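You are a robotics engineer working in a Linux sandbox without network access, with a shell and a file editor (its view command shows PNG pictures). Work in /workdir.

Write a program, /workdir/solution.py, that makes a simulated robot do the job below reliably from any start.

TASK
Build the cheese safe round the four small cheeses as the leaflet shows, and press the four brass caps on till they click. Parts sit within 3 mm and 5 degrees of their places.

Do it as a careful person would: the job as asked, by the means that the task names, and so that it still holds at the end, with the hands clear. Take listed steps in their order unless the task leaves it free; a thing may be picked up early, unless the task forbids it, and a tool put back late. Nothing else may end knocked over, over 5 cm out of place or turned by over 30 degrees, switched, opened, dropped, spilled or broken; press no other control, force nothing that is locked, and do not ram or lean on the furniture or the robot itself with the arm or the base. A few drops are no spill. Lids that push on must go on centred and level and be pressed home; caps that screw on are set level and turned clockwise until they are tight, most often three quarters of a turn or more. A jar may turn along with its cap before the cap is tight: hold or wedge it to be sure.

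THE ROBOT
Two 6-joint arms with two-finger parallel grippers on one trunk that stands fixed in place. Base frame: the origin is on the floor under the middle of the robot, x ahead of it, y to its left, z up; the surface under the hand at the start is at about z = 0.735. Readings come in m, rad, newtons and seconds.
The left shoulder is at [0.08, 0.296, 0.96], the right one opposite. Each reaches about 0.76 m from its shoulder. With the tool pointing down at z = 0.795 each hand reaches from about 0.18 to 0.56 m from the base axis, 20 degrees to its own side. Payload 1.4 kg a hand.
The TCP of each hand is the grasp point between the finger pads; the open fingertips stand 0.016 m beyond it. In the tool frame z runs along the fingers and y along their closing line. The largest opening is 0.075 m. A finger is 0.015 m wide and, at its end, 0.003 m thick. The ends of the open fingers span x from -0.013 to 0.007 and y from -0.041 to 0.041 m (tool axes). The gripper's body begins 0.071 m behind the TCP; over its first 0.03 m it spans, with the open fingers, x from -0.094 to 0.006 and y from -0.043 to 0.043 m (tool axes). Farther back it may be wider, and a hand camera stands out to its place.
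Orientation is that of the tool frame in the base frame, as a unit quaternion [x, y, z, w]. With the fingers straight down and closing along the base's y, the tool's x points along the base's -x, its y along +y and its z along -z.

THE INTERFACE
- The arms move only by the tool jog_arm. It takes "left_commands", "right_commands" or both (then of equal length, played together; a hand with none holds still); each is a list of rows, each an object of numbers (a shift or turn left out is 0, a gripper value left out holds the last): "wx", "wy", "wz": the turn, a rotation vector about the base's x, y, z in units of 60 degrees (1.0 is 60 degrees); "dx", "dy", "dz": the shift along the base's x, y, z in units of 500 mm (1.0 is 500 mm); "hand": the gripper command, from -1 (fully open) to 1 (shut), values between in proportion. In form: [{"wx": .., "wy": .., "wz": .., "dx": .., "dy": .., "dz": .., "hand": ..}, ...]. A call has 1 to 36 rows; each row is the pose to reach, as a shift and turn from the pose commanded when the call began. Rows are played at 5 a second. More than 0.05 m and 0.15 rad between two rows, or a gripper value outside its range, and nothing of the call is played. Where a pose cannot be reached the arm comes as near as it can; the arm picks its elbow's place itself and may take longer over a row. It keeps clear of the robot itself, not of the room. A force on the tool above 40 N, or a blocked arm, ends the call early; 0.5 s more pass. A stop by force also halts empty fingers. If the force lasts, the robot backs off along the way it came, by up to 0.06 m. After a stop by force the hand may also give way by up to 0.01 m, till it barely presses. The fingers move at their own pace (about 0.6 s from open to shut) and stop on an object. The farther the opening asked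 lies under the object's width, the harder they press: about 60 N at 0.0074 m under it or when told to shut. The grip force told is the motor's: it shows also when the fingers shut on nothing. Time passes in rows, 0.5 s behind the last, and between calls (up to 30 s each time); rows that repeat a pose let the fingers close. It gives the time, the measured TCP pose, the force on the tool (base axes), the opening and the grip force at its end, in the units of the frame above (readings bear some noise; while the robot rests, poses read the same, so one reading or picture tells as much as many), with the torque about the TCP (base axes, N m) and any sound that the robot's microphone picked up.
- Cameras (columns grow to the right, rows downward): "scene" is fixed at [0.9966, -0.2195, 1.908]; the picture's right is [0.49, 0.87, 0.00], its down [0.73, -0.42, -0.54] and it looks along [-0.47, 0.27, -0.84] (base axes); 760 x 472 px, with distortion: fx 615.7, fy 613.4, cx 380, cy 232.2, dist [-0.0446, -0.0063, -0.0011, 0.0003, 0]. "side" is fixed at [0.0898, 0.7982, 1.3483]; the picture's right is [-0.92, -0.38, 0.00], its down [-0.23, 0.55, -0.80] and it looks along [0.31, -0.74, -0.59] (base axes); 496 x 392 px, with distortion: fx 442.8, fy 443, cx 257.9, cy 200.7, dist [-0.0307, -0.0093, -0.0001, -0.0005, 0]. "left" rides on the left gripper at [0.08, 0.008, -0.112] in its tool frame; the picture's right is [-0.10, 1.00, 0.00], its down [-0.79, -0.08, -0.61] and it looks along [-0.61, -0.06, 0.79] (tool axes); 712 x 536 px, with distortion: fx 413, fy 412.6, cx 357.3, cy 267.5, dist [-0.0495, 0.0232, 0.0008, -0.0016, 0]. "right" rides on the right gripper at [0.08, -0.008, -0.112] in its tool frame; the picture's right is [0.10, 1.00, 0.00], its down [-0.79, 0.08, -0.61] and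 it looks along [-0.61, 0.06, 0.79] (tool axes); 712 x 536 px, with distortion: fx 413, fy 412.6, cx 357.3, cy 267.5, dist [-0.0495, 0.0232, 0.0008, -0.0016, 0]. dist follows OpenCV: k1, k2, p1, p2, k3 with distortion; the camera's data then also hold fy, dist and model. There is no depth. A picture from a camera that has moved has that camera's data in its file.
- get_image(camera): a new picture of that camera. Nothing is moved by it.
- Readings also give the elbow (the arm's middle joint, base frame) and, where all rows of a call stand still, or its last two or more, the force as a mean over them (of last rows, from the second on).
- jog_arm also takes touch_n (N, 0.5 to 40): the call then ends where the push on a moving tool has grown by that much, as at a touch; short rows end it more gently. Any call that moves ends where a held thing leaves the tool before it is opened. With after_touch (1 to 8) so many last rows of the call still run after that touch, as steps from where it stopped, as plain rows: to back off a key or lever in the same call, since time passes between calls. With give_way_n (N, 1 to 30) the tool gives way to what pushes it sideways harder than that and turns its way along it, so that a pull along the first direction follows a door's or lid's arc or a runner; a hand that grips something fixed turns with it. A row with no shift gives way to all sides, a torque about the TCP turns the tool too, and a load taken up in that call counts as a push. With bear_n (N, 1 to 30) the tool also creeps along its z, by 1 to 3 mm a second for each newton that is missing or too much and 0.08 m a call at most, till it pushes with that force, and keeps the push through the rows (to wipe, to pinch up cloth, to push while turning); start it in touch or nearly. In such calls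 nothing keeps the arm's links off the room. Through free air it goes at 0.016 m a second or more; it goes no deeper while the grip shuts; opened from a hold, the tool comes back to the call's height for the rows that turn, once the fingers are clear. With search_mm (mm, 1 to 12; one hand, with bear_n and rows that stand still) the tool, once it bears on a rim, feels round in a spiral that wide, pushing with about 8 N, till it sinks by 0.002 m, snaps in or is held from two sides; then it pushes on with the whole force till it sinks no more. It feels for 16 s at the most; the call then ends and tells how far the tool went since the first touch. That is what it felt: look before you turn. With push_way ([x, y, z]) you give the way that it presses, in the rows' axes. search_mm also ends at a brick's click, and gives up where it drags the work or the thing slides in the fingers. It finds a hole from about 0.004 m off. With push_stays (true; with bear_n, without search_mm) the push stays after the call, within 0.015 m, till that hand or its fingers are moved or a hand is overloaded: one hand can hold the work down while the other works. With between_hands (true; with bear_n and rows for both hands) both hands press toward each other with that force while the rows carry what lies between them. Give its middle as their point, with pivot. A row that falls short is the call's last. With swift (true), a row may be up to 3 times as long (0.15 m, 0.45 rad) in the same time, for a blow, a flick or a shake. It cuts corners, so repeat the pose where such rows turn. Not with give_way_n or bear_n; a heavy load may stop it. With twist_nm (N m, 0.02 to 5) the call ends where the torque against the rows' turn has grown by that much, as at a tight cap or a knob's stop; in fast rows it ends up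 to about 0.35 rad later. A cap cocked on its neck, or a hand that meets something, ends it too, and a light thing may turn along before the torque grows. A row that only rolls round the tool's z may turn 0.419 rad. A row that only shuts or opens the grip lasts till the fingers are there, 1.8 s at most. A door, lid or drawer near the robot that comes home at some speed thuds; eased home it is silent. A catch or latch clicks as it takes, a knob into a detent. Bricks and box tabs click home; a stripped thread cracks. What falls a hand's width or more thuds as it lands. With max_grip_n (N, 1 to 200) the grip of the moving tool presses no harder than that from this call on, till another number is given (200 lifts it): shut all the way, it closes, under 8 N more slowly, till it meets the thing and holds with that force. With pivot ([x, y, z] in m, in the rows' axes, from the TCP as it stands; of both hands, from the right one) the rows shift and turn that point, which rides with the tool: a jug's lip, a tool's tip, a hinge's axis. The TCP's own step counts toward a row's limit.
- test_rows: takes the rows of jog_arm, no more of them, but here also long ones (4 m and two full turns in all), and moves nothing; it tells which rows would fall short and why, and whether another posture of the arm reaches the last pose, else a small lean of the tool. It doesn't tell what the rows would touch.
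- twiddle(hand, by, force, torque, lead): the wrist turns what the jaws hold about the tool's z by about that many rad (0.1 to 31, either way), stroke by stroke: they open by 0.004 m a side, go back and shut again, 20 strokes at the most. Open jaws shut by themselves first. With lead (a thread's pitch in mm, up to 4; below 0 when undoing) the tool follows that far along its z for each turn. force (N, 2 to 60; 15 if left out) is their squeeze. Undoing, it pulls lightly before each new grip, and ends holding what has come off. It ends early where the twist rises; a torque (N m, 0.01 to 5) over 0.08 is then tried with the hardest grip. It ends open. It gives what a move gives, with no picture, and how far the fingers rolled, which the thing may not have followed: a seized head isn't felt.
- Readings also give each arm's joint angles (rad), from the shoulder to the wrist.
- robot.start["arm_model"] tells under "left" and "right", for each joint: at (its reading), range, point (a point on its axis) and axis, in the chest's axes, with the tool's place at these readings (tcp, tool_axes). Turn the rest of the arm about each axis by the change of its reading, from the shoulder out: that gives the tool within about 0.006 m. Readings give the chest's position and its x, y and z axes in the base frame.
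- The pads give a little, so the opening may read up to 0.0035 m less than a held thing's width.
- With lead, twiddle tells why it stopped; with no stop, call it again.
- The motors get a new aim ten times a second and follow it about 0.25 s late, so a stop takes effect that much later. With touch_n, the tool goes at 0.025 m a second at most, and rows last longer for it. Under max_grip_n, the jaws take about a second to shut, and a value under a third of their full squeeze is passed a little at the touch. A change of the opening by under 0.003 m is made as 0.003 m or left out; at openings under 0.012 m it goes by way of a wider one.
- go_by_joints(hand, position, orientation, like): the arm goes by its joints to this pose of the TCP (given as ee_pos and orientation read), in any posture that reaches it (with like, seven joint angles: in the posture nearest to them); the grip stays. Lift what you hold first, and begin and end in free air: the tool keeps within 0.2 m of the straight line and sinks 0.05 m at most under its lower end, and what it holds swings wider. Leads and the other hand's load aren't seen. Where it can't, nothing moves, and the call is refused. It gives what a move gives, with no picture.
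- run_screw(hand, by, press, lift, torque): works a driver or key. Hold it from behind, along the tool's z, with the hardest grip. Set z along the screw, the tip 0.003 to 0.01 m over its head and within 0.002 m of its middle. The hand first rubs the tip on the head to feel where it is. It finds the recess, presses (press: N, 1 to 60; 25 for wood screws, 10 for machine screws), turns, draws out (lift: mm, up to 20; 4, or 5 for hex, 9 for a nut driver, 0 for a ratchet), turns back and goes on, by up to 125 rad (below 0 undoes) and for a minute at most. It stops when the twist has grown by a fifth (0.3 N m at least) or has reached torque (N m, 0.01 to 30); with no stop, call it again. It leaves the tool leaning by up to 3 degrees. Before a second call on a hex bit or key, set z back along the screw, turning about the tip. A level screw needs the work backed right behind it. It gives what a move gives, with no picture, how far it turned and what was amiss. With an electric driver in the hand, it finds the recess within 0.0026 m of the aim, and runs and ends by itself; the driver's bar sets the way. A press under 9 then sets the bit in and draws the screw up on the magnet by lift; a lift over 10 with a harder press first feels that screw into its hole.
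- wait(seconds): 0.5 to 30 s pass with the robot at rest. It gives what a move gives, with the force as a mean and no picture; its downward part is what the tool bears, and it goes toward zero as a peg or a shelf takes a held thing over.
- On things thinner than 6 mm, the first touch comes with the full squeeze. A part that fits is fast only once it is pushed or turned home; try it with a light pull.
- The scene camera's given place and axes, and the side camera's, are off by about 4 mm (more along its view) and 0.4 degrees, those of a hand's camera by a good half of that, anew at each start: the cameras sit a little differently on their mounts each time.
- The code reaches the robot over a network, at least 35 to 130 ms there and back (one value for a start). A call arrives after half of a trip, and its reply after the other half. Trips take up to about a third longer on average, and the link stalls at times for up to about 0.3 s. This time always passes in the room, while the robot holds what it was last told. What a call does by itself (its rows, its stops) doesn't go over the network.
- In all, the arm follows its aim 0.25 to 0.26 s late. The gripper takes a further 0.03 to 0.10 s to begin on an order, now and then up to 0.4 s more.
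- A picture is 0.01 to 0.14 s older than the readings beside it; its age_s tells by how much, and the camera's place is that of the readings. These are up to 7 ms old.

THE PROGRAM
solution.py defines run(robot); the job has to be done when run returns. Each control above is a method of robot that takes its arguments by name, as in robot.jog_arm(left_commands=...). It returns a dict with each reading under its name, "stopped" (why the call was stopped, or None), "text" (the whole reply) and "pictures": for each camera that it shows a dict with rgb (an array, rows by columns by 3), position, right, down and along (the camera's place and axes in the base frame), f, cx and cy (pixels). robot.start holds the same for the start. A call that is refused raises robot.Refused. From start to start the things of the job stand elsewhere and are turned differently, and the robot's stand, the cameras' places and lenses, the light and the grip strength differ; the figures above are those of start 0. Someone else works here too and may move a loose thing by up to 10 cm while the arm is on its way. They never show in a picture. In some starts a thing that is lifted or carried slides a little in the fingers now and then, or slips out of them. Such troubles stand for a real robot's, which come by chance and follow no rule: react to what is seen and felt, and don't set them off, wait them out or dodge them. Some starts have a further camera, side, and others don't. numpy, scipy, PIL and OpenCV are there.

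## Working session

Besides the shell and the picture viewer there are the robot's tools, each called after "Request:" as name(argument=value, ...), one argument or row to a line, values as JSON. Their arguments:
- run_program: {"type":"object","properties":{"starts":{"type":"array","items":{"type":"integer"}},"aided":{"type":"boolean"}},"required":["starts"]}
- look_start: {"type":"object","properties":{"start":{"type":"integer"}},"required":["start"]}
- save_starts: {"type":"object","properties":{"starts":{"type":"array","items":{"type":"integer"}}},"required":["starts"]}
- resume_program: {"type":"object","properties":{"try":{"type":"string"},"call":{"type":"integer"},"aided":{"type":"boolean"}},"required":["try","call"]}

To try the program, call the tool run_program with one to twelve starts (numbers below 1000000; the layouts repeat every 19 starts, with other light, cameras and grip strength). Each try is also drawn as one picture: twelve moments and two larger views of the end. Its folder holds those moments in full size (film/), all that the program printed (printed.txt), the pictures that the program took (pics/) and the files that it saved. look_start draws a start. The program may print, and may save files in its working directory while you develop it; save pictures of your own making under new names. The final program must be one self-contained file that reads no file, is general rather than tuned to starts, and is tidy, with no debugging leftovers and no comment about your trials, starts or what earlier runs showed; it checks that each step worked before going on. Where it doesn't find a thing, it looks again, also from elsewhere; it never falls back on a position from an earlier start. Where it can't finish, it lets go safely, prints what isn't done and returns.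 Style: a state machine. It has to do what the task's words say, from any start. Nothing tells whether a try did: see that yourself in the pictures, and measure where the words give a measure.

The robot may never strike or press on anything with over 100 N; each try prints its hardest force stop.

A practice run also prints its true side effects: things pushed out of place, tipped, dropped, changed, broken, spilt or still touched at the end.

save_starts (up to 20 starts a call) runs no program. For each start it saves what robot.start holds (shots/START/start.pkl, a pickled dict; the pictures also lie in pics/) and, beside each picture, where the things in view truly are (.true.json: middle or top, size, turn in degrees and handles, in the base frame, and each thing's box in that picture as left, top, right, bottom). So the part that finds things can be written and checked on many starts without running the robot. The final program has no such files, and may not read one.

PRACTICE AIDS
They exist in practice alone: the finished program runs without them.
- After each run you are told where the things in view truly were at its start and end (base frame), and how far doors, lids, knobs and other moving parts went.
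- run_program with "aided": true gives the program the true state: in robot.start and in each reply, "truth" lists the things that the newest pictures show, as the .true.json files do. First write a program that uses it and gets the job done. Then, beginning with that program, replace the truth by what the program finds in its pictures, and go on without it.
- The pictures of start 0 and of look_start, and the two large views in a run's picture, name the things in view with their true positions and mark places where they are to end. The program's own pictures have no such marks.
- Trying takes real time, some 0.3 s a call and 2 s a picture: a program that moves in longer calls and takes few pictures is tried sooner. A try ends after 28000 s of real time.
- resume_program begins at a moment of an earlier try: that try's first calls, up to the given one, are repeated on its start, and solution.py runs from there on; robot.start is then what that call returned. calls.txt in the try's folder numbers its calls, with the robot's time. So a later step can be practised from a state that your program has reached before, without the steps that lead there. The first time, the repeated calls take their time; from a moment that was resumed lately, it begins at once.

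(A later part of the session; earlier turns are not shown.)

```bash
cd /workdir && cat src/80_build.py
```

```text
# ---------------------------------------------------------------- the job

MOST_STEPS, MOST_MISHAPS, MOST_ROUNDS, MOST_STROKES, MOST_GLANCES = 600, 24, 4, 8, 7
TONGUE, PITCH = np.array([0.0635, 0, 0]), 5 * DEG


class Builder:
    """The state machine: each state is a method that does one step, checks it and returns the next state."""

    def __init__(self, cell):
        self.cell, self.steps, self.yard, self.eyes = cell, [], None, []
        self.move = self.arm = self.thing = self.how = None
        self.resume = self.overview             # the state that goes on after a mishap
        self.mishaps = self.retries = self.fumbles = self.rounds = self.strokes = self.snaps = 0
        self.weary = False                      # it gives up as soon as the hands are empty

    def run(self):
        state = self.begin
        for count in range(MOST_STEPS + 30):
            try:
                state = state()
            except Trouble as trouble:
                print("mishap:", trouble)
                self.mishaps, self.retries, state = self.mishaps + 1, self.retries + 1, self.recover
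            self.weary = count > MOST_STEPS or self.mishaps > MOST_MISHAPS
            if state is None or self.weary and not (self.arm and self.arm.held):
                break
        self.finish()

    # -- finding the parts

    def begin(self):
        """Takes stock in the first pictures."""
        cell = self.cell
        for name in SIDES:
            cell.see_fingers(cell.lenses[name])
        for name in sorted(cell.lenses, key=lambda name: (name in SIDES, name)):
            cell.scan(cell.lenses[name])
        return self.overview

    def overview(self):
        """With both arms out of the way, the fixed cameras look for what is missing; each hand's camera finds its bearings."""
        cell, self.rounds = self.cell, self.rounds + 1
        if self.rounds > MOST_ROUNDS:
            return None
        self.resume, cell.dropped, cell.unseen[:] = self.survey, [], True
        for thing in cell.things:
            thing.glances, thing.views = 0, []
        for arm in cell.arms.values():
            arm.rest()
        for name in cell.lenses:
            if name not in SIDES:
                cell.scan(cell.shoot(name))
        for arm, base in itertools.product(cell.arms.values(), cell.known("base")):
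            cell.glance(base.middle, base, [arm])
        return self.survey

    def survey(self):
        """The hands' cameras look closely at what is only guessed, and all over the table for what is missing."""
        cell, self.resume = self.cell, self.survey
        guessed = [t for t in cell.known() if not t.sure]
        hunted = [t for t in cell.things if t.fallen and not t.known and t.glances < MOST_GLANCES]
        if hunted:
            cell.hunt(hunted[0], [place.seats()[0] for place in self.free(hunted[0]) + free_slots(cell, hunted[0])])
        elif guessed:
            cell.check(guessed[0])
        elif any(not t.known and not t.fallen for t in cell.things) and cell.unseen.any():
            k = np.argmin(np.linalg.norm(PATCHES - cell.last_loss, axis=1) + 9 * ~cell.unseen)
            cell.unseen[k] = False
            cell.glance(PATCHES[k])
        elif self.steps:
            return self.choose
        elif len(cell.known()) < len(cell.things) and self.rounds < 2 or len(cell.known("base", "rack", "roof")) < 3:
            return self.overview
        else:
            base = cell.known("base")[0]
            self.steps, self.yard = places(base), yard(base, *cell.known("roof", "rack"))
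            return self.choose
        return self.survey

    # -- choosing

    def choose(self):
        """Picks the next move of the leaflet's next step."""
        self.resume = self.choose
        for place in self.steps[-1]:
            if place.thing and place.open:
                return self.clinch
        at = self.stage()
        if at is None:
            return None
        self.move = move = self.rescue(at) or self.early_move(at) or self.next_move(at)
        if move is None:
            return self.overview
        self.arm, self.thing, self.how = move.arm, move.thing, move.how
        note(*describe(self))
        return self.reach

    def stage(self):
        """Which of the leaflet's steps is due; None after the last."""
        return next((k for k, step in enumerate(self.steps) if any(place.open for place in step)), None)

    def loose(self, kind):
        return [t for t in self.cell.known(kind) if not t.home]

    def free(self, thing):
        return [place for place in sum(self.steps, []) if place.kind == thing.kind and not place.thing]

    def rescue(self, at):
        """A post or panel that has fallen is taken before those that it may lean on: to a place or to a slot."""
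        for thing in self.loose(self.steps[at][0].kind):
            for goals in (self.free(thing), free_slots(self.cell, thing)) if thing.fallen and lean(thing.T) > 0.1 else ():
                moves = [Move(self.cell, [thing], goal, whim=0.7 * self.retries) for goal in goals]
                if any(np.isfinite(move.cost) for move in moves) and self.retries % 6 < 5:
                    return min(moves, key=lambda move: move.cost)
        return None

    def early_move(self, at):
        """A part that the growing safe would put out of reach is fetched before."""
        for k in range(at, len(self.steps)):
            for thing in self.loose(self.steps[k][0].kind):
                if thing.kind in ("cheese", "cap") and not thing.handy:
                    with self.cell.when_filled(self.steps[:k + 1]):
                        thing.handy = can_take(self.cell, thing)
                    if not thing.handy and can_take(self.cell, thing):
                        move = detour(self.cell, thing, self.steps[:k + 1], self.yard)
                        if np.isfinite(move.cost):
                            return move
        return None

    def next_move(self, at):
        """A part that sits askew in a place is set again first. Else the hardest open place gets the part that suits it best.
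        Where no part can go straight there, one goes by way of another place or of a spot on the table, or is raked nearer."""
        cell, step, kind, whim = self.cell, self.steps[at], self.steps[at][0].kind, 0.7 * self.retries
        free = [place for place in step if not place.thing]
        askew = [Move(cell, [t], place, whim=whim) for place in free for t in self.loose(kind) if place.holds(t)]
        moves = askew or [Move(cell, self.loose(kind), place, whim=whim) for place in free]
        if kind in FALLEN and any(lean(t.T) < 0.1 for t in self.loose(kind)):
            moves = [m if np.isfinite(m.cost) else Move(cell, [p.thing for p in step if p.thing], m.place) for m in moves]
        good = [m for m in moves if np.isfinite(m.cost)]
        if good:
            return max(good, key=lambda m: (m.thing.home, m.cost))
        for thing in (t for t in self.loose(kind) if t.fallen or kind not in FALLEN):
            move = detour(cell, thing, self.steps[:at + 1], self.yard)
            if not np.isfinite(move.cost) and kind == "cap" and self.strokes < MOST_STROKES:
                move = Stroke(cell, thing, whim + 0.2 * self.strokes)
            if np.isfinite(move.cost):
                return move
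        return None

    # -- taking a part

    def approach(self, grip):
        """Brings the hand, opened just enough, above a grip."""
        arm, how = self.arm, self.how
        if how.wide < arm.opening or arm.room(arm.q[None], how.wide)[0] > 0.005:
            arm.grip(how.wide)
        T, height = self.thing.T @ grip, how.lift + 0.015
        arm.travel(arm.above(moved(T, (way_off(T) - UP) * height), height))
        if how.wide > arm.opening + 0.002:
            arm.grip(how.wide)

    def reach(self):
        """From above the part, makes sure that it is still where it was. Every third try trusts the other views."""
        cell, arm, thing, before = self.cell, self.arm, self.thing, self.thing.T
        self.approach(self.move.grip)
        picture = cell.shoot(arm.side)
        if thing.kind == "cap" and thing.T[2, 3] < TABLE + 0.02:
            doubted = cell.in_view(picture, thing) > (0.6 if self.move.place else 0.95)
        else:
            doubted = cell.study(picture, thing).get(thing) is False and not thing.home
        if doubted and self.retries % 3 < 2:
            thing.sure = False
            cell.scan(picture)
            if not thing.known:
                cell.suspect(thing.middle)
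        way, turn = apart(before @ self.move.grip, thing.T @ self.move.grip)
        note("reach", thing.known, thing.sure, round(way / MM, 1), round(turn / DEG, 1))
        easy = np.isfinite(awkwardness(arm, (thing.T @ self.move.grip)[None], self.how.wide, [thing], 0)[0])
        if thing.known and thing.sure and way < 0.008 and turn < 12 * DEG and easy:
            return self.grasp if self.move.place else self.rake
        self.retries += 1
        return self.survey

    def rake(self):
        """Draws a cap over the table under the fingers, and looks where it has got to."""
        cell, arm, T = self.cell, self.arm, self.thing.T @ self.move.grip
        self.strokes, self.resume = self.strokes + 1, self.survey
        arm.line(moved(T, UP * 0.016))
        arm.settle(moved(T, UP * 0.016), np.zeros(3), 2 * MM, 2, 0.7)
        cell.misplace(self.thing)
        arm.line(T, 0.006)
        note("rake", (arm.T - T)[:3, 3] / MM, arm.force)
        arm.line(moved(T, self.move.way), 0.005)
        note("raked", (arm.T - T)[:3, 3] / MM, arm.force)
        arm.withdraw(0.05)
        cell.scan(cell.shoot(arm.side))
        return self.survey

    def close_in(self, grip):
        arm, thing = self.arm, self.thing
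        arm.line(moved(thing.T @ grip, way_off(thing.T @ grip) * 0.007))
        self.cell.look(arm.side, thing)
        miss = arm.settle(thing.T @ grip, np.zeros(3), 1.5 * MM, 3, 0.7)
        arm.grip(0, self.how.force)
        note("grasp miss", miss / MM, "opening", round(arm.opening / MM, 1), arm.squeeze)
        if not self.holding():
            thing.loosen(thing.play(3))
            raise Trouble("missed the " + thing.kind)

    def clicked(self):
        """Whether a cap has clicked since it was picked up."""
        return self.thing.kind == "cap" and self.cell.snaps > self.snaps

    def holding(self):
        return -0.005 < self.arm.opening - self.how.width < 0.008

    def grasp(self):
        arm, thing, how, move = self.arm, self.thing, self.how, self.move
        self.close_in(move.grip)
        for place in sum(self.steps, []):
            if place.thing is thing:
                place.empty()
        deep = max((place.entry for place in self.free(thing) if place.holds(thing)), default=0)
        thing.fallen, thing.astray, self.snaps, self.fumbles = False, False, self.cell.snaps, 0
        thing.hand_to(arm)
        arm.held, thing.shape = thing, SHAPES.get("shaded " + thing.kind, thing.shape)
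        thing.local = inv(move.hold) @ move.grip @ thing.local
        thing.local[1, 3] -= apply(thing.local, move.hold[:3, 3])[1]
        thing.loosen(thing.play(1.2) + spread(0.3, 0.8))
        self.resume = self.reconsider
        arm.withdraw(max(how.lift, deep + 0.02))
        self.cell.look(arm.side, thing)
        note("in hand", pose_step(thing.local @ move.hold) * U)
        return self.resume

    # -- putting a part

    def reconsider(self):
        """Picks the seat for the load as it lies in the fingers. A load that has none, or has failed often, is put back."""
        cell, thing, move = self.cell, self.thing, self.move
        if isinstance(move.place, Station) and self.fumbles < 2 and move.revise([move.place]):
            return self.set_down
        free, slots = [place for place in self.free(thing) if place in self.steps[self.stage()]], free_slots(cell, thing)
        rests = [np.eye(4), FALLEN["post"].rest] if thing.kind == "post" else [np.eye(4)]
        stations = [Station(free_poses(cell, thing, self.yard, rest)) for rest in rests]
        planned = [move.place] * (isinstance(move.place, Place) and self.fumbles < 3)
        for choice in (planned, free, slots, stations) if self.fumbles % 6 < 4 and not self.weary else (slots, stations, free):
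            if move.revise(choice):
                note("reconsider", type(move.place).__name__, self.seat()[:3, 3], move.turn, move.short)
                return self.set_down if choice is stations else self.carry
        raise Trouble("no place for the " + thing.kind + " is within reach")

    def seat(self):
        return self.move.place.seats()[self.move.turn]

    def tool_at(self, height):
        """Where the tool is when its load is this high above the seat."""
        return moved(self.seat(), UP * height) @ inv(self.thing.local)

    def offset(self):
        return pose_step(inv(self.seat()) @ self.thing.T)

    def height(self, point=(0, 0, 0)):
        """How high a point of the part is above the seat."""
        return apply(inv(self.seat()) @ self.thing.T, point)[2]

    def sight_load(self, *cameras, seen=()):
        """Looks how the part lies to its carrier. Tells for each thing in sight whether any camera has found it."""
        seen = dict(seen)
        for camera in cameras:
            for thing, found in self.cell.look(camera, self.thing, self.move.place.carrier.thing).items():
                seen[thing] = found or seen.get(thing, False)
            note("   offset", self.offset() * U, true_error(self))
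        return seen

    def let_go(self, opening):
        self.thing.hand_to(None)
        self.arm.held, self.arm.claims = None, []
        self.arm.grip(opening, self.how.force)

    def set_down(self):
        """Puts the load on the table, and looks how it has come to lie."""
        cell, arm, thing = self.cell, self.arm, self.thing
        arm.travel(arm.above(self.tool_at(self.move.short), HOVER))
        cell.look(arm.side, thing)
        arm.line(self.tool_at(self.move.short), 0.008)
        arm.settle(self.tool_at(self.move.short), np.zeros(3), 3 * MM, 1, 0.7)
        self.resume = self.survey
        cell.misplace(thing)
        self.let_go(self.how.wide)
        arm.withdraw(0.05)
        cell.scan(cell.shoot(arm.side))
        return self.survey

    def carry(self):
        """Brings the load above its place, and the other hand to where its camera sees both: to several spots, if doubt is left."""
        cell, arm, thing, move, place = self.cell, self.arm, self.thing, self.move, self.move.place
        arm.travel(arm.above(self.tool_at(place.entry), max(HOVER, place.near)))
        thing.loosen(thing.play(0.5))
        self.sight_load(arm.side)
        arm.steer(arm.above(self.tool_at(place.entry), place.near))
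        arm.claims = [arm.joints_for(self.tool_at(h))[0] for h in (place.entry, place.entry / 2, 0)]
        spot, carrier, seen = self.seat()[:3, 3] + UP * (place.entry + 0.01), place.carrier.thing, {}
        for view in range(3):
            self.eyes = [arm.other.side] * cell.watch(arm.other, thing, carrier, spot, view + self.retries > 0) + [arm.side]
            seen = self.sight_load(*self.eyes, seen=seen)
            note("doubt", np.sqrt(np.linalg.eigvalsh(cell.belief.doubt(carrier, thing)[:2, :2]).max()) / MM)
            if np.linalg.eigvalsh(cell.belief.doubt(carrier, thing)[:2, :2]).max() < (0.45 * MM) ** 2:
                break
        if not any(found for t, found in seen.items() if t.home or t.kind == "base") and cell.follow(cell.known("base")[0]):
            raise Trouble("the safe has been shifted")
        if not seen.get(thing, self.retries > 0 and self.holding()):
            raise Trouble("lost sight of the " + thing.kind)
        turn = move.turn
        if not move.revise([place]):
            raise Trouble("the " + thing.kind + " lies badly in the fingers")
        if move.turn != turn:
            return self.carry
        if thing.kind == "panel" and not isinstance(place, Slot):
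            return self.slot_in
        return self.tuck if thing.kind in ("rack", "post") else self.lower

    def push(self, T, point, force):
        return self.arm.pushing(self.arm.joints_for(T)[0], apply(T, point), force)

    def tuck(self):
        """A square foot into a square hole: tilted, one corner dips in, slides into the hole's corner, and the rest follows."""
        arm, thing, seat = self.arm, self.thing, self.seat()
        half, tilt, dip = {"post": (6, 10 * DEG, -0.001), "rack": (55.5, 7 * DEG, -0.007)}[thing.kind]

        def at(corner, height, back, tilt):
            low, way = np.r_[corner * half * MM, 0], unit(np.r_[corner, 0])
            T = pose(rot(np.cross(UP, way) * tilt), low - way * back + UP * (self.move.place.entry + height))
            return seat @ T @ pose(None, -low) @ inv(thing.local)

        costs = awkwardness(arm, np.array([at(c, 0, 0, tilt) for c in CORNERS]), self.how.width, [thing], -1)
        corner = CORNERS[np.argmin(costs + self.cell.rng.uniform(0, 0.3 + self.retries, 4))]
        tip, way = apply(thing.local, np.r_[corner * half * MM, 0]), seat[:3, :3] @ unit(np.r_[corner, 0])
        arm.line(at(corner, 0.006, 0.0045, tilt))
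        arm.settle(at(corner, 0.006, 0.0045, tilt), tip, 1.2 * MM, 3, 0.7)
        arm.steer(self.push(at(corner, dip, 0.0045, tilt), tip, -3 * UP), step=0.004)
        arm.jiggle(self.push(at(corner, dip, 0, tilt), tip, 3 * way - 3.5 * UP), 0.5)
        note("slide", self.offset() * U, arm.force)
        arm.steer(self.push(at(corner, min(dip, -0.003), 0, 0), tip, 1.5 * way - 5 * UP), step=0.006)
        note("right", self.offset() * U, arm.force)
        return self.press_home

    def dip(self, aim, point, within, depth):
        """Lines a point of the load up just above where it lies at the pose aim (given from the seat), and lets it sink."""
        arm, thing = self.arm, self.thing
        for _ in range(5):
            tip = apply(thing.local, point)
            start = arm.nodded(arm.joints_for(self.seat() @ aim @ inv(thing.local))[0], tip, -0.005)
            arm.settle(arm.frames(start)[-1], tip, 0.6 * within, 4, 0.7)
            self.sight_load(*self.eyes)
            tip, height = apply(thing.local, point), self.height(point) - apply(aim, point)[2]
            miss = apply(inv(self.seat()) @ arm.frames(arm.nodded(arm.q, tip, height))[-1], tip) - apply(aim, point)
            note("miss", miss / MM, round(height / MM, 1))
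            if height > 0.017:
                raise Trouble("the " + thing.kind + " is caught on something")
            if np.linalg.norm(miss[:2]) < within:
                break
        arm.steer(arm.nodded(arm.joints_for_reported(arm.aim), tip, height + depth), step=0.003)
        note("nod", (apply(inv(self.seat()) @ thing.T, point) - apply(aim, point)) / MM, arm.force)

    def lower(self):
        within = {"cheese": 1.8, "roof": 1.5}.get(self.thing.kind, 1.3) * MM
        self.dip(shift(0, 0, self.move.place.entry), np.zeros(3), within, 0.007)
        return self.press_home

    def slot_in(self):
        """A panel goes in tilted: first one tongue, then the other, each a little clear of its groove's floor."""
        arm, thing, entry = self.arm, self.thing, self.move.place.entry

        def aim(low, end):
            return pose(ry(low * PITCH), end * (TONGUE - (0.0017, 0, 0)) + UP * entry) @ pose(None, -end * TONGUE)

        tools = np.array([self.seat() @ aim(low, low) @ inv(thing.local) for low in (1, -1)])
        low = (1, -1)[np.argmin(awkwardness(arm, tools, self.how.width, [thing], -1) + self.cell.rng.uniform(0, 0.3 + self.retries, 2))]
        arm.steer(arm.above(self.tool_at(entry), 0.014), step=0.008)
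        for end in (low, -low):
            self.dip(aim(low, end), end * TONGUE, 1.1 * MM, 0.009)
            if self.height(end * TONGUE) > entry - 0.004:
                arm.jiggle(self.push(moved(self.seat() @ aim(low, end), -0.006 * UP) @ inv(thing.local), apply(thing.local, end * TONGUE), -UP), 0.7)
                note("jiggle", self.height(end * TONGUE) / MM, arm.force)
            if self.height(end * TONGUE) > entry - 0.003:
                raise Trouble("the panel rests on a post")
        arm.jiggle(arm.joints_for(self.tool_at(entry - 0.02))[0], 0.4)
        note("level", self.offset() * U, arm.force)
        arm.line(self.tool_at(self.move.short + 0.004), 0.008)
        return self.press_home

    def press_home(self):
        arm, thing, short = self.arm, self.thing, self.move.short
        force = {"cheese": 1.5, "cap": 2, "panel": 4}.get(thing.kind, 7) * (short == 0)
        arm.jiggle(self.push(self.tool_at(short), thing.local[:3, 3], -force * UP), 0.6)
        note("press", self.offset() * U, arm.force)
        arm.steer(arm.joints_for(self.tool_at(max(short, self.height())))[0], step=0.008)
        thing.loosen(thing.play(1))
        self.sight_load(*self.eyes)
        if self.height() > self.move.place.slack or np.linalg.norm(self.offset()[:2]) > 0.007:
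            raise Trouble("the " + thing.kind + " did not go down")
        return self.release

    def release(self):
        self.resume = self.inspect
        self.let_go(self.how.ajar)
        self.arm.withdraw(0.04)
        return self.inspect

    def inspect(self):
        """Looks, from new sides if need be, whether the part sits in its place."""
        cell, thing, place, carrier = self.cell, self.thing, self.move.place, self.move.place.carrier.thing
        high = (self.move.short + place.proud) / 2
        thing.reset(inv(carrier.T) @ moved(self.seat(), UP * high), spread(np.array([1.5, 1.5, 1.5 + high / MM]), 2), carrier)
        seen = self.sight_load(*self.eyes).get(thing)
        for arm in (self.arm, self.arm.other):
            if not (seen and place.suits(self.offset())) and cell.watch(arm, thing, carrier, thing.middle, True):
                seen = self.sight_load(arm.side).get(thing) or seen
        if not seen and not self.clicked():
            cell.misplace(thing)
            return self.survey
        if place.suits(self.offset()) or self.clicked():
            place.fill(thing, self.seat())
            self.retries, self.rounds, cell.dropped = 0 if thing.home else self.retries, 1, []
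            return self.choose
        self.resume = self.choose
        raise Trouble("the " + thing.kind + " sits askew")

    def clinch(self):
        """Takes a cap anew from above, and presses harder and harder until it clicks. If that fails twice, it is set anew."""
        cell, place = self.cell, next(place for place in self.steps[-1] if place.thing and place.open)
        self.thing, self.how = thing, how = place.thing, HANDLING["cap"]
        if not self.clicked():
            place.presses += 1
            upright = 4 * lean(how.grips @ pose(DOWN)) ** 2 + cell.rng.uniform(0, min(1, place.presses - 1), len(how.grips))
            costs = {arm: cost_to_take(arm, thing, how, thing.T) + upright for arm in cell.arms.values()}
            self.arm = arm = min(costs, key=lambda arm: costs[arm].min())
            grip = how.grips[costs[arm].argmin()]
            note("clinch", arm.side, costs[arm].min(), lean(grip @ pose(DOWN)) / DEG)
            self.approach(grip)
            cell.look(arm.side, thing)
            self.close_in(grip)
            q = arm.q
            for force in (10, 16, 22, 27, 32, 36):
                if not self.clicked():
                    arm.steer(arm.pushing(q, thing.T[:3, 3], -force * UP), step=0.012)
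                    note("clinch", force, (arm.T - arm.frames(q)[-1])[:3, 3] / MM, arm.force)
            arm.steer(q, step=0.015)
            arm.grip(how.ajar)
            arm.withdraw(0.04)
        if not self.clicked():
            if place.presses == 2:
                place.empty()
                thing.loosen(thing.play(3))
            raise Trouble("the cap did not click")
        place.done, self.retries = True, 0
        return self.choose

    # -- mishaps and the end

    def recover(self):
        """The hand backs off. A load that it still holds is tried again; one that is gone is sought."""
        arm, thing = self.arm, self.thing
        for each in self.cell.arms.values():
            each.claims = []
            if not each.aim_known:
                each.set_aim()
        if arm is None:
            return self.resume
        with contextlib.suppress(Trouble):
            if self.retries > 1 or arm.room(arm.q[None])[0] < min(0.01, arm.room(arm.q[None], ignore=[arm.other])[0]):
                arm.other.rest(False)
        over = arm.held and np.linalg.norm(self.offset()[:2]) < 0.03
        if arm.held and not self.holding():
            thing.hand_to(None)
            arm.held, self.resume = None, self.inspect if over and isinstance(self.move.place, Place) else self.survey
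            if self.resume == self.survey:
                self.cell.misplace(thing)
        if over and arm.held and self.clicked():
            return self.release
        if arm.held:
            self.fumbles += 1
            thing.loosen(thing.play(2))
        elif arm.opening < self.how.ajar - 0.003:
            arm.grip(self.how.ajar)
        if over and arm.held and self.height() < self.move.place.entry + HOVER:
            arm.withdraw(self.move.place.entry + HOVER + 0.005 - self.height())
        elif not arm.held and arm.room(arm.q[None], ignore=[arm.other])[0] < 0.01:
            arm.withdraw(0.03)
        return self.resume

    def finish(self):
        """Takes the hands away, and tells what is not done."""
        for arm in self.cell.arms.values():
            with contextlib.suppress(Trouble):
                arm.rest()
        left = collections.Counter(place.kind for place in sum(self.steps or places(None), []) if not place.done)
        print("Not done: " + ", ".join(f"{count} x {kind}" for kind, count in left.items()) if left else "The cheese safe is built.")


def run(robot):
    Builder(Cell(robot)).run()
```

```bash
cd /workdir && cat src/70_cell.py
```

```text
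# ---------------------------------------------------------------- the table as the robot knows it

KIT = {"base": 1, "roof": 1, "holder": 1, "panel": 4, "stand": 1, "post": 4, "leaflet": 1, "rack": 1, "cheese": 4, "cap": 4}
TURNS = {SHAPES["rack"]: (range(0, 180, 30), 8), SHAPES["bare cap"]: (range(0, 360, 45), 16),
         SHAPES["cheese"]: (range(0, 180, 20), 9), SHAPES["leaflet"]: ((-4, 0, 4), 3)}
LANDMARKS = {"base": 3.0, "roof": 2.0, "panel": 1.0, "rack": 0.8, "post": 0.5}      # how surely each is fitted
PATCHES = spots(np.arange(0.23, 0.84, 0.05), np.arange(-0.5, 0.51, 0.05), TABLE + 0.01)
CHART = np.stack(np.meshgrid(np.arange(120) * 0.01, np.arange(200) * 0.01 - 1, indexing="ij"), -1)


class Thing(Frame):
    def __init__(self, belief, kind):
        super().__init__(belief, np.eye(4), spread(1, 1))
        self.kind, self.shape = kind, SHAPES[kind]
        self.known = self.sure = self.home = False          # found, seen from near by, in its place
        self.glances = 0                                    # spent on it since it was last found
        self.handy = False                                  # will be within reach when its turn comes
        self.astray = False                                 # it has got away from the hand or from its spot
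        self.fallen, self.views = False, []                 # for a post or panel that has got away: the looks for it since
        self.members, self.whole = [], None                 # the parts that stand fast in it, and its shape with them

    @property
    def looks(self):
        return self.whole if self.members else self.shape

    def carry(self, members):
        self.members, self.whole = members, joined(self.shape, [(t.local, t.shape) for t in members])

    @property
    def hand(self):
        return self.parent if isinstance(self.parent, Arm) else None

    @property
    def middle(self):
        return apply(self.T, self.shape.middle)

    def play(self, size):
        """The covariance of a slip by about this many mm: in the fingers if it is held, else where it stands."""
        if self.hand:
            A, cov = adjoint(inv(self.local)), spread(np.array([1, 0.2, 1]) * size, np.array([0.4, 1.5, 0.4]) * size)
        else:
            A = adjoint(inv(self.T) @ pose(None, self.middle))
            cov = spread(size, size) if self.fallen else spread(np.array([1, 1, 0.3]) * size, np.array([0.3, 0.3, 1.5]) * size)
        return A @ cov @ A.T


class Cell:
    """The robot, its cameras and the things before it."""

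    def __init__(self, robot):
        self.robot, self.belief, self.rng = robot, Belief(), np.random.default_rng(0)
        self.arms = {side: Arm(self, side) for side in SIDES}
        self.left, self.right = self.arms.values()
        self.left.other, self.right.other = self.right, self.left
        self.cameras, self.lenses = {}, {}
        self.things = [Thing(self.belief, kind) for kind, count in KIT.items() for _ in range(count)]
        for name, data in robot.start["pictures"].items():
            self.lenses[name] = Picture(name, data)
            if name in SIDES:
                self.cameras[name] = Frame(self.belief, MOUNTS[name], spread(np.array([1.3, 1.3, 3]), 0.22), self.arms[name])
            else:
                self.cameras[name] = Frame(self.belief, self.lenses[name].given, spread(np.array([4, 4, 8]), 0.4))
        self.imagined, self.dropped, self.watched, self.unseen = [], [], [], np.ones(len(PATCHES), bool)
        self.last_loss, self.snaps = PATCHES.mean(0), 0
        self.ground = 0.16 + 3 * np.maximum(CHART[..., 0] - 0.6, 0)

    def call(self, control, **arguments):
        """Uses a control of the robot, and counts the snaps that it hears."""
        try:
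            reply = getattr(self.robot, control)(**arguments)
        except self.robot.Refused as refusal:
            raise Trouble(str(refusal)) from refusal
        self.snaps += any(sound in str(reply.get("heard")) for sound in ("snap", "click"))
        return reply

    def known(self, *kinds):
        return [t for t in self.things if t.known and (not kinds or t.kind in kinds)]

    def obstacles(self, ignore=()):
        gone = {place.kind for place in self.imagined}
        there = [t for t in self.known() if t not in ignore and t.kind not in gone and not t.hand]
        return [(t.T, t.shape) for t in there] + [(place.seats()[0], SHAPES[place.kind]) for place in self.imagined]

    @contextlib.contextmanager
    def when_filled(self, steps):
        """Plans made meanwhile reckon with the safe as it will stand after some steps."""
        self.imagined = sum(steps, [])
        try:
            yield
        finally:
            self.imagined = []

    def chart(self):
        """Sets how low the arms may go. They keep high until the tall things are known, and always away from the kit."""
        sure = [t for t in self.known() if t.sure]
        kinds = {t.kind for t in sure}
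        if {"holder", "stand"} <= kinds:
            away = np.min([np.linalg.norm(CHART - t.middle[:2], axis=-1) - t.shape.radius for t in sure], 0)
            ground = np.maximum(away - 0.1, -0.004) + 3 * np.maximum(CHART[..., 0] - 0.6, 0) * ("leaflet" not in kinds)
            self.ground = np.minimum(self.ground, ground)
        if "leaflet" in kinds:
            self.ground = np.minimum(self.ground, 0.16)

    def floor(self, P):
        i, j = (np.clip((P[..., k] - CHART[0, 0, k]) / 0.01, 0, CHART.shape[k] - 1).astype(int) for k in (0, 1))
        return TABLE + self.ground[i, j]

    def shoot(self, camera):
        return Picture(camera, self.call("get_image", camera=camera)["pictures"][camera])

    def blockers(self, but=None, postures=None):
        """All that may hide a thing from a camera: (pose, shape) pairs."""
        found = [(t.T, t.shape) for t in self.known() if not but or t not in (but, *but.members)]
        for arm in self.arms.values():
            F = arm.frames((postures or {}).get(arm, arm.q))
            found += [(F[-1], hand_shape(round(arm.opening / MM)))] + [(F[k], shape) for k, shape in LIMBS]
        return found

    def sight(self, picture, camera_pose, shape, blockers):
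        """A function that tells which edges of a shape the picture shows, at a pose in the camera's axes."""
        others = [(inv(T) @ camera_pose, other) for T, other in blockers]

        def visible(T):
            E = shape.seen_from(inv(T)[:3, 3])
            P = apply(T, E[:, AT])
            shown = picture.shows(P)
            return E[shown][~hidden(others, P[shown])]
        return visible

    def see_fingers(self, picture):
        """Learns from the fingers' outline how a hand's camera sits on it."""
        arm, camera = self.arms[picture.camera], self.cameras[picture.camera]
        edges = hand_shape(round(arm.opening / MM, 1)).edges
        fit = Fit(picture, lambda T: edges, inv(camera.local), self.belief.doubt(camera, arm), self.rng)
        if fit.share > 0.6:
            self.belief.learn(camera, arm, fit.information * 0.5, fit.evidence * 0.5)
        return fit

    def match(self, picture, thing, slips=()):
        camera = self.cameras[picture.camera]
        visible = self.sight(picture, camera.T, thing.looks, self.blockers(thing))
        return Fit(picture, visible, self.belief.relative(camera, thing)[0], self.belief.doubt(camera, thing, slips),
                   self.rng, thing.shape.rough)

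    def in_view(self, picture, thing):
        """The share of a thing's edges that the picture should show."""
        camera = self.cameras[picture.camera]
        T = self.belief.relative(camera, thing)[0]
        if not picture.shows(apply(T, thing.looks.balls[::7, :3])).any():
            return 0.0
        shown = self.sight(picture, camera.T, thing.looks, self.blockers(thing))(T)
        return len(shown) / np.clip(len(thing.looks.seen_from(inv(T)[:3, 3])), 1, 300) * (len(shown) >= 14)

    def look(self, camera, *wanted):
        return self.study(self.shoot(camera), *wanted)

    def study(self, picture, *wanted):
        """Learns from a few landmarks and the wanted things in a picture. Tells for each in sight whether it was found."""
        eye, members = self.cameras[picture.camera], [m for t in self.things for m in t.members]
        shares = {t: self.in_view(picture, t) for t in self.known() if t in wanted or t.kind in LANDMARKS and t not in members}
        worth = {t: share * LANDMARKS.get(t.kind, 0.2) / max(0.2, np.linalg.norm(t.T[:3, 3] - eye.T[:3, 3]))
                 for t, share in shares.items() if share > (0.15 if t in wanted else 0.25)}
        seen, arm = {}, eye.parent
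        for k, t in enumerate(sorted(worth, key=worth.get, reverse=True)):
            if k < 4 or t in wanted:
                first = arm and t.kind in ("base", "roof") and not t.hand and not any(seen.values()) and shares[t] > 0.25
                seen[t] = self.see(picture, t, 0.62, [arm.wobble(3), arm.wobble(9)] if first else [])
        for t in wanted:
            if seen.get(t) is False and t.kind != "base":
                seen[t] = self.see(picture, t, 0.55, self.excuses(t, arm))
        self.watched = [t for t in wanted if seen.get(t) and t.hand not in (None, arm)]
        return seen

    def excuses(self, thing, arm):
        """The slips that may be why the camera on an arm doesn't find a thing where it should be."""
        slips = [(thing, thing.play(size)) for size in ((2, 6, 14) if thing.hand and thing.kind in LANDMARKS else (2, 6))]
        if not thing.hand:
            return [] if thing.home else slips
        if thing.hand is not arm:
            return [thing.hand.wobble(3)] + slips
        return [] if thing in self.watched else slips

    def see(self, picture, thing, least, slips=()):
        """Fits one thing and learns from it. One of some slips is believed if it fits much better with that."""
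        def merit(fit):
            return fit.share * (fit.surprise < 30)

        fit, (node, more) = self.match(picture, thing), (thing, 0)
        for slip in slips:
            other = self.match(picture, thing, [slip]) if merit(fit) < 0.8 else fit
            if merit(other) > max(0.66, merit(fit) + 0.12):
                fit, (node, more) = other, slip
        if merit(fit) > least:
            node.loosen(more)
            self.belief.learn(self.cameras[picture.camera], thing, fit.information, fit.evidence)
        return bool(merit(fit) > least)

    def best_pose(self, picture, clue, seed, blockers):
        """Fits a shape near a seed, in all the turns that colours don't tell apart. Gives the best fit's merit and pose.
        A lying cap is tried once more from that pose, as its two ends look much alike."""
        eye, shape, cap = self.cameras[picture.camera].T, clue.shape, clue.shape is SHAPES["bare cap"]
        visible, (turns, yaw) = self.sight(picture, eye, shape, blockers), TURNS.get(shape, ((0,), 5))

        def tried(T, turn, sideways, yaw):
            middle = apply(T, shape.middle)
            T = pose(rz(turn * DEG), middle) @ moved(T, -middle)
            fit = Fit(picture, visible, inv(eye) @ T, clue.doubt(T, sideways, yaw), self.rng, shape.rough)
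            if fit.count <= 0.4 * len(shape.seen_from(inv(fit.T)[:3, 3])):
                return 0.0, T
            return fit.share - 0.1 * fit.misfit + (0.25 * hollowness(picture, fit.T) if cap else 0), eye @ fit.T

        if shape in (SHAPES["bare cap"], SHAPES["cheese"]) and lean(seed) < 1:
            turns, yaw = (0,), 0.1
        fits = [tried(seed, turn, 0.8 * clue.step / MM, yaw) for turn in turns]
        merit, T = max(fits, key=lambda fit: fit[0])
        if cap and lean(seed) > 1 and merit > 0.5:
            fits += [tried(T, turn, 1.2, 8) for turn in (0, 90, 180, 270)]
        return max(fits, key=lambda fit: fit[0])

    def near(self, picture, thing):
        return np.linalg.norm(thing.middle - self.cameras[picture.camera].T[:3, 3]) < 0.4 + 1.2 * thing.shape.radius

    def seek(self, picture, kind, former):
        """Looks all over a picture, and at some former poses, for the missing things of a kind. Takes in those that it finds."""
        missing = [t for t in self.things if t.kind == kind and not t.known]
        if not missing or kind not in CLUES:
            return
        eye, blockers, found = self.cameras[picture.camera].T, self.blockers(), []
        free = unexplained(picture, eye, [(T, shape.solids) for T, shape in blockers])
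        missing.sort(key=lambda t: not t.astray)
        for clue in (clue for clue in CLUES[kind] if missing[0].astray or not clue.rare):
            seeds = clue.seeds(picture, eye, free)
            seeds += [(0.8, T) for T in former if abs(lean(T) - lean(clue.rest)) < 0.3]
            if kind == "cap":
                seeds = [(score - clutter(picture, eye, apply(T, clue.shape.middle)), T) for score, T in seeds]
            for score, seed in sorted(seeds, key=lambda seed: -seed[0])[:len(missing) + len(former) + 3]:
                merit, T = self.best_pose(picture, clue, seed, blockers)
                if merit > 0.55 and merit + 0.5 * score > clue.worth:
                    found.append((merit + 0.5 * score, T, clue))
        for merit, T, clue in sorted(found, key=lambda entry: -entry[0]):
            core = apply(T, clue.shape.middle + 0.7 * (clue.shape.balls[:, :3] - clue.shape.middle))
            decoy = self.guesses_at(kind, apply(T, clue.shape.middle), 0.02) > (5 if picture.camera in SIDES else 0)
            if missing and not decoy and clearance(np.c_[core, 0 * core[:, 0]][None], self.obstacles())[0] > 0:
                self.take_in(picture, missing.pop(0), clue, T)
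                note("  found", kind, apply(T, clue.shape.middle), round(merit, 2))

    def guesses_at(self, kind, spot, within):
        """How often a thing of this kind has been guessed at a spot, and dropped."""
        return sum(k == kind and np.linalg.norm(spot - other) < within for k, other in self.dropped)

    def take_in(self, picture, thing, clue, T):
        """Enters a thing that has been found. A cap, being small, and a cheese that may have tumbled have to be found twice."""
        eye = self.cameras[picture.camera]
        thing.reset(T, clue.doubt(T, 15, 12))
        fit = Fit(picture, self.sight(picture, eye.T, clue.shape, self.blockers()), inv(eye.T) @ T, clue.doubt(T, 2, 2), self.rng,
                  clue.shape.rough)
        if fit.count:
            self.belief.learn(eye, thing, fit.information, fit.evidence)
        thing.shape, thing.known, thing.sure, thing.glances = clue.shape, True, False, 0
        plain = self.near(picture, thing) and fit.share > 0.7 and self.in_view(picture, thing) > 0.6
        twice = thing.kind == "cap" or thing.kind == "cheese" and thing.astray
        if thing.kind == "leaflet" or plain and (not twice or self.guesses_at(thing.kind, thing.middle, 0.008)):
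            self.confirm(thing)

    def confirm(self, thing):
        """A thing has been seen from near by. The parts that stand in it now count one by one."""
        thing.shape, thing.sure, thing.glances = SHAPES[thing.kind], True, 0
        kind, poses = ROWS.get(thing.kind, (None, ()))
        for part, local in zip((t for t in self.things if t.kind == kind), poses):
            part.reset(local, spread(np.array([0.7, 0.7, 0.4]), 0.6), thing)
            part.known = part.sure = True

    def lose(self, thing):
        thing.known = thing.sure = thing.handy = False
        thing.fallen, thing.views, thing.glances = thing.kind in FALLEN, [], 0

    def suspect(self, spot):
        """Begins a search anew, from a spot outwards."""
        self.unseen[:], self.last_loss = True, spot

    def misplace(self, thing):
        """A part has got away from where it was."""
        self.lose(thing)
        self.suspect(thing.middle)
        thing.astray = True
        for other in self.known(*FALLEN) if thing.fallen else ():
            if not other.home and np.linalg.norm(other.middle - thing.middle) < 0.2:
                other.loosen(spread(1, np.array([3, 3, 1])))

    def hunt(self, thing, haunts):
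        """Looks from a new side at where a post or panel got away. Seeks it in the last few such views, also at some likely poses."""
        clue, spot, thing.glances = FALLEN[thing.kind], np.r_[thing.middle[:2], TABLE + 0.04], thing.glances + 1
        picture = self.glance(spot, shun=[eye[:3, 3] for _, eye, _ in thing.views])
        if picture:
            thing.views = thing.views[-4:] + [(picture, self.cameras[picture.camera].T, {arm: arm.q for arm in self.arms.values()})]
        if len(thing.views) < 3:
            return
        unlike = [SHAPES[kind] for kind in ("base", *ROWS, *FALLEN) if kind != thing.kind]
        scenes = [(picture, eye, self.blockers(None, postures)) for picture, eye, postures in thing.views]
        views = [(picture, eye, unexplained(picture, eye, [(T, s.painted or s.solids) for T, s in blockers if s not in unlike]))
                 for picture, eye, blockers in scenes]

        def merit(T):
            fits = [Fit(picture, self.sight(picture, eye, clue.shape, blockers), inv(eye) @ T, clue.doubt(T, 3, 3), self.rng)
                    for picture, eye, blockers in scenes]
            return sum(fit.count * fit.share for fit in fits) / (sum(fit.count for fit in fits) + 40)

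        poses = [clue.turned(T, R) for T in clue.guesses(views, spot, self.obstacles(), self.rng) for R in clue.turns]
        best, T = max([(merit(T), T) for T in poses] + [(merit(T) + 0.04, T) for T in (thing.T, *haunts)], key=lambda entry: entry[0])
        note("hunt", round(best, 2), apply(T, clue.shape.middle), round(lean(T) / DEG))
        if best > 0.72 - 0.02 * thing.glances:
            if thing.kind == "panel":       # its foot and its top look alike; it has come down on its foot
                T = min(T, clue.turned(T, rx(np.pi)), key=lambda T: np.linalg.norm((T[:3, 3] - spot)[:2]) + 2 * T[2, 3])
            T = max(T @ about_z(4 if thing.kind == "post" else 2), key=lambda T: T[2, :3] @ clue.rest[2, :3])
            thing.reset(T, clue.doubt(T, 4, 3))
            thing.known, thing.views = True, []
            self.confirm(thing)
            self.glance(thing.middle, thing)

    def follow(self, base):
        """The fixed camera looks whether the safe has been shifted, and finds it again."""
        picture, eye = self.shoot("scene"), self.cameras["scene"].T
        if self.in_view(picture, base) < 0.3 or self.see(picture, base, 0.6):
            return False
        visible, doubt = self.sight(picture, eye, base.looks, self.blockers(base)), CLUES["base"][0].doubt(base.T, 18, 12)
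        ways = np.arange(-2, 3) * 0.04
        fits = [Fit(picture, visible, inv(eye) @ moved(base.T, way), doubt, self.rng) for way in spots(ways, ways, 0)]
        best = max(fits, key=lambda fit: fit.share * (fit.count > 60))
        if best.share * (best.count > 60) < 0.68 or apart(base.T, eye @ best.T)[0] < 0.008:
            return False
        base.local = eye @ best.T
        base.loosen(CLUES["base"][0].doubt(base.T, 5, 3))
        self.see(picture, base, 0.6)
        return True

    def check(self, thing):
        """Looks closely at a thing that is only guessed. What no close look confirms is dropped."""
        thing.glances += 1
        self.glance(thing.middle, thing)
        if thing.known and not thing.sure and thing.glances > 3:
            self.dropped += [(thing.kind, thing.middle)] * 3
            self.lose(thing)

    def scan(self, picture, *wanted):
        """Takes stock in a picture: checks what was only seen from afar, and seeks what is missing."""
        eye = self.cameras[picture.camera]
        guessed = [t for t in self.known() if not t.sure and self.near(picture, t) and self.in_view(picture, t) > 0.6]
        seen = self.study(picture, *{t: 0 for t in (*guessed, *wanted) if t.kind not in ("rack", "cheese", "cap")})
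        if np.trace(self.belief.doubt(None, eye)[3:, 3:]) > (1.5 * DEG) ** 2 and self.known("base"):
            return
        for thing in guessed:
            if seen.get(thing) and thing.kind != "rack":
                self.confirm(thing)
            else:
                self.lose(thing)
                self.dropped.append((thing.kind, thing.middle))
                note("  again", thing.kind, thing.middle)
        former = [t.T for t in guessed if t.kind == "cap"]
        for kind in KIT:
            self.seek(picture, kind, former if kind == "cap" else [])
        if picture.camera in SIDES:
            self.unseen &= ~self.in_sight(self.arms[picture.camera], self.arms[picture.camera].q, PATCHES)
        self.chart()

    def in_sight(self, arm, q, P, but=None):
        """Which points a hand's camera sees well from a posture."""
        eye = arm.frames(q)[-1] @ self.cameras[arm.side].local
        P = apply(inv(eye), P)
        good = self.lenses[arm.side].shows(P, 25) & (np.linalg.norm(P, axis=1) < 0.4 + (1.2 * but.shape.radius if but else 0.1))
        good[good] = ~hidden([(inv(T) @ eye, shape) for T, shape in self.blockers(but, {arm: q})], P[good])
        return good

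    def glance(self, spot, thing=None, arms=None, shun=()):
        """Brings an empty hand to where its camera sees a spot, or a thing there, and most of what else is in doubt.
        It keeps away from the places to shun. Gives the picture, if there was a way."""
        guessed = [t for t in self.known() if not t.sure]
        others = np.vstack([PATCHES[self.unseen], *(t.middle + UP * t.shape.radius for t in guessed)])
        worth = np.r_[np.full(self.unseen.sum(), 0.01), np.full(len(guessed), 0.15)]
        own = apply(thing.T, thing.shape.balls[::1 + len(thing.shape.balls) // 40, :3]) if thing else spot + hoop(40, 0) * MM
        marks = [t for t in self.known("base", "roof") if t is not thing]
        views, steep = [], bool(thing and thing.astray and thing.kind == "cheese")      # only from above is it plain how it lies
        for arm in arms or [arm for arm in self.arms.values() if not arm.held]:
            for q in self.vantages(arm, spot, (0.3, 0.36) if thing is None or thing.shape.radius < 0.1 else (0.36, 0.46))[:40]:
                merit = 4 * self.in_sight(arm, q, own, thing).mean() + self.in_sight(arm, q, others) @ worth - arm.stride(arm.q, q)
                merit += 0.5 * max((self.in_sight(arm, q, t.T[:3, 3] + 0.08 * np.c_[CORNERS, (0.3,) * 4], t).mean() for t in marks), default=0)
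                eye = apply(arm.frames(q)[-1], MOUNTS[arm.side][:3, 3])
                merit += 12 * min((np.linalg.norm(eye - p) for p in shun), default=0) + 5 * steep * unit(eye - spot)[2]
                views.append((merit, arm, q))
        for _, arm, q in sorted(views, key=lambda view: -view[0])[:4]:
            try:
                arm.travel(q)
            except NoWay:
                continue
            picture = self.shoot(arm.side)
            self.scan(picture, *[thing] * bool(thing and thing.fallen))
            return picture
        return None

    def vantages(self, arm, spot, ranges=(0.2, 0.25, 0.32, 0.42)):
        """Free postures from which a hand's camera sees a spot just past the fingertips; the nearer ones first."""
        way, slope, far, roll = (a.ravel() for a in np.meshgrid(np.arange(0, 360, 20) * DEG, np.arange(15, 80, 15) * DEG,
                                                                ranges, np.arange(-80, 81, 40) * DEG))
        R = rz(way) @ ry(slope) @ np.array([[0, 0, 1.0], [1, 0, 0], [0, 1, 0]]) @ rz(roll)
        eyes = spot - R[:, :, 2] * far[:, None]
        q, spare = arm.joints_for(pose(R @ rx(-15 * DEG), eyes) @ inv(self.cameras[arm.side].local), 1)
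        order = [k for k in np.argsort(far + self.rng.uniform(0, 0.15, len(far))) if spare[k] > 0.12][:260]
        return q[order][arm.room(q[order], WIDEST) > 0.03] if order else q[:0]

    def information(self, arm, q, thing, origin):
        """What a hand's camera would tell of a thing from a posture, in the axes of a pose."""
        eye, lens = arm.frames(q)[-1] @ self.cameras[arm.side].local, self.lenses[arm.side]
        T = inv(eye) @ thing.T
        edges = self.sight(lens, eye, thing.looks, self.blockers(thing, {arm: q}))(T)
        if len(edges) < 14:
            return np.zeros((6, 6))
        slope = Outline(lens, edges, T).slope @ adjoint(inv(thing.T) @ origin)
        return slope.T @ slope / (0.5 + len(edges) / 100)

    def watch(self, arm, thing, carrier, spot, anew=False):
        """Brings an empty hand to where its camera best tells how a thing lies to its carrier, at a spot."""
        origin = pose(None, spot)
        A = adjoint(inv(origin) @ thing.T)
        prior = np.linalg.inv(9 * A @ self.belief.doubt(carrier, thing) @ A.T + spread(0.7, 0.7))
        scale = np.array([1, 1, 0.3, 0.03, 0.03, 0.06]) ** 2

        def doubt_after(q):
            own = self.information(arm, q, thing, origin)
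            rest = self.information(arm, q, carrier, origin) + np.linalg.inv(spread(3, 0.7))
            after = np.linalg.inv(prior + own @ np.linalg.solve(own + rest, rest))
            return np.sqrt(np.diag(after) @ scale) + 0.1 * MM * arm.stride(arm.q, q) * (-1 if anew else 1)

        stay = [arm.q] if arm.room(arm.q[None])[0] > 0.025 and not anew else []
        for q in sorted(stay + list(self.vantages(arm, spot)[:36]), key=doubt_after)[:3]:
            try:
                if arm.stride(arm.q, q) > 0:
                    arm.travel(q, False)
                return True
            except NoWay:
                continue
        return False
```

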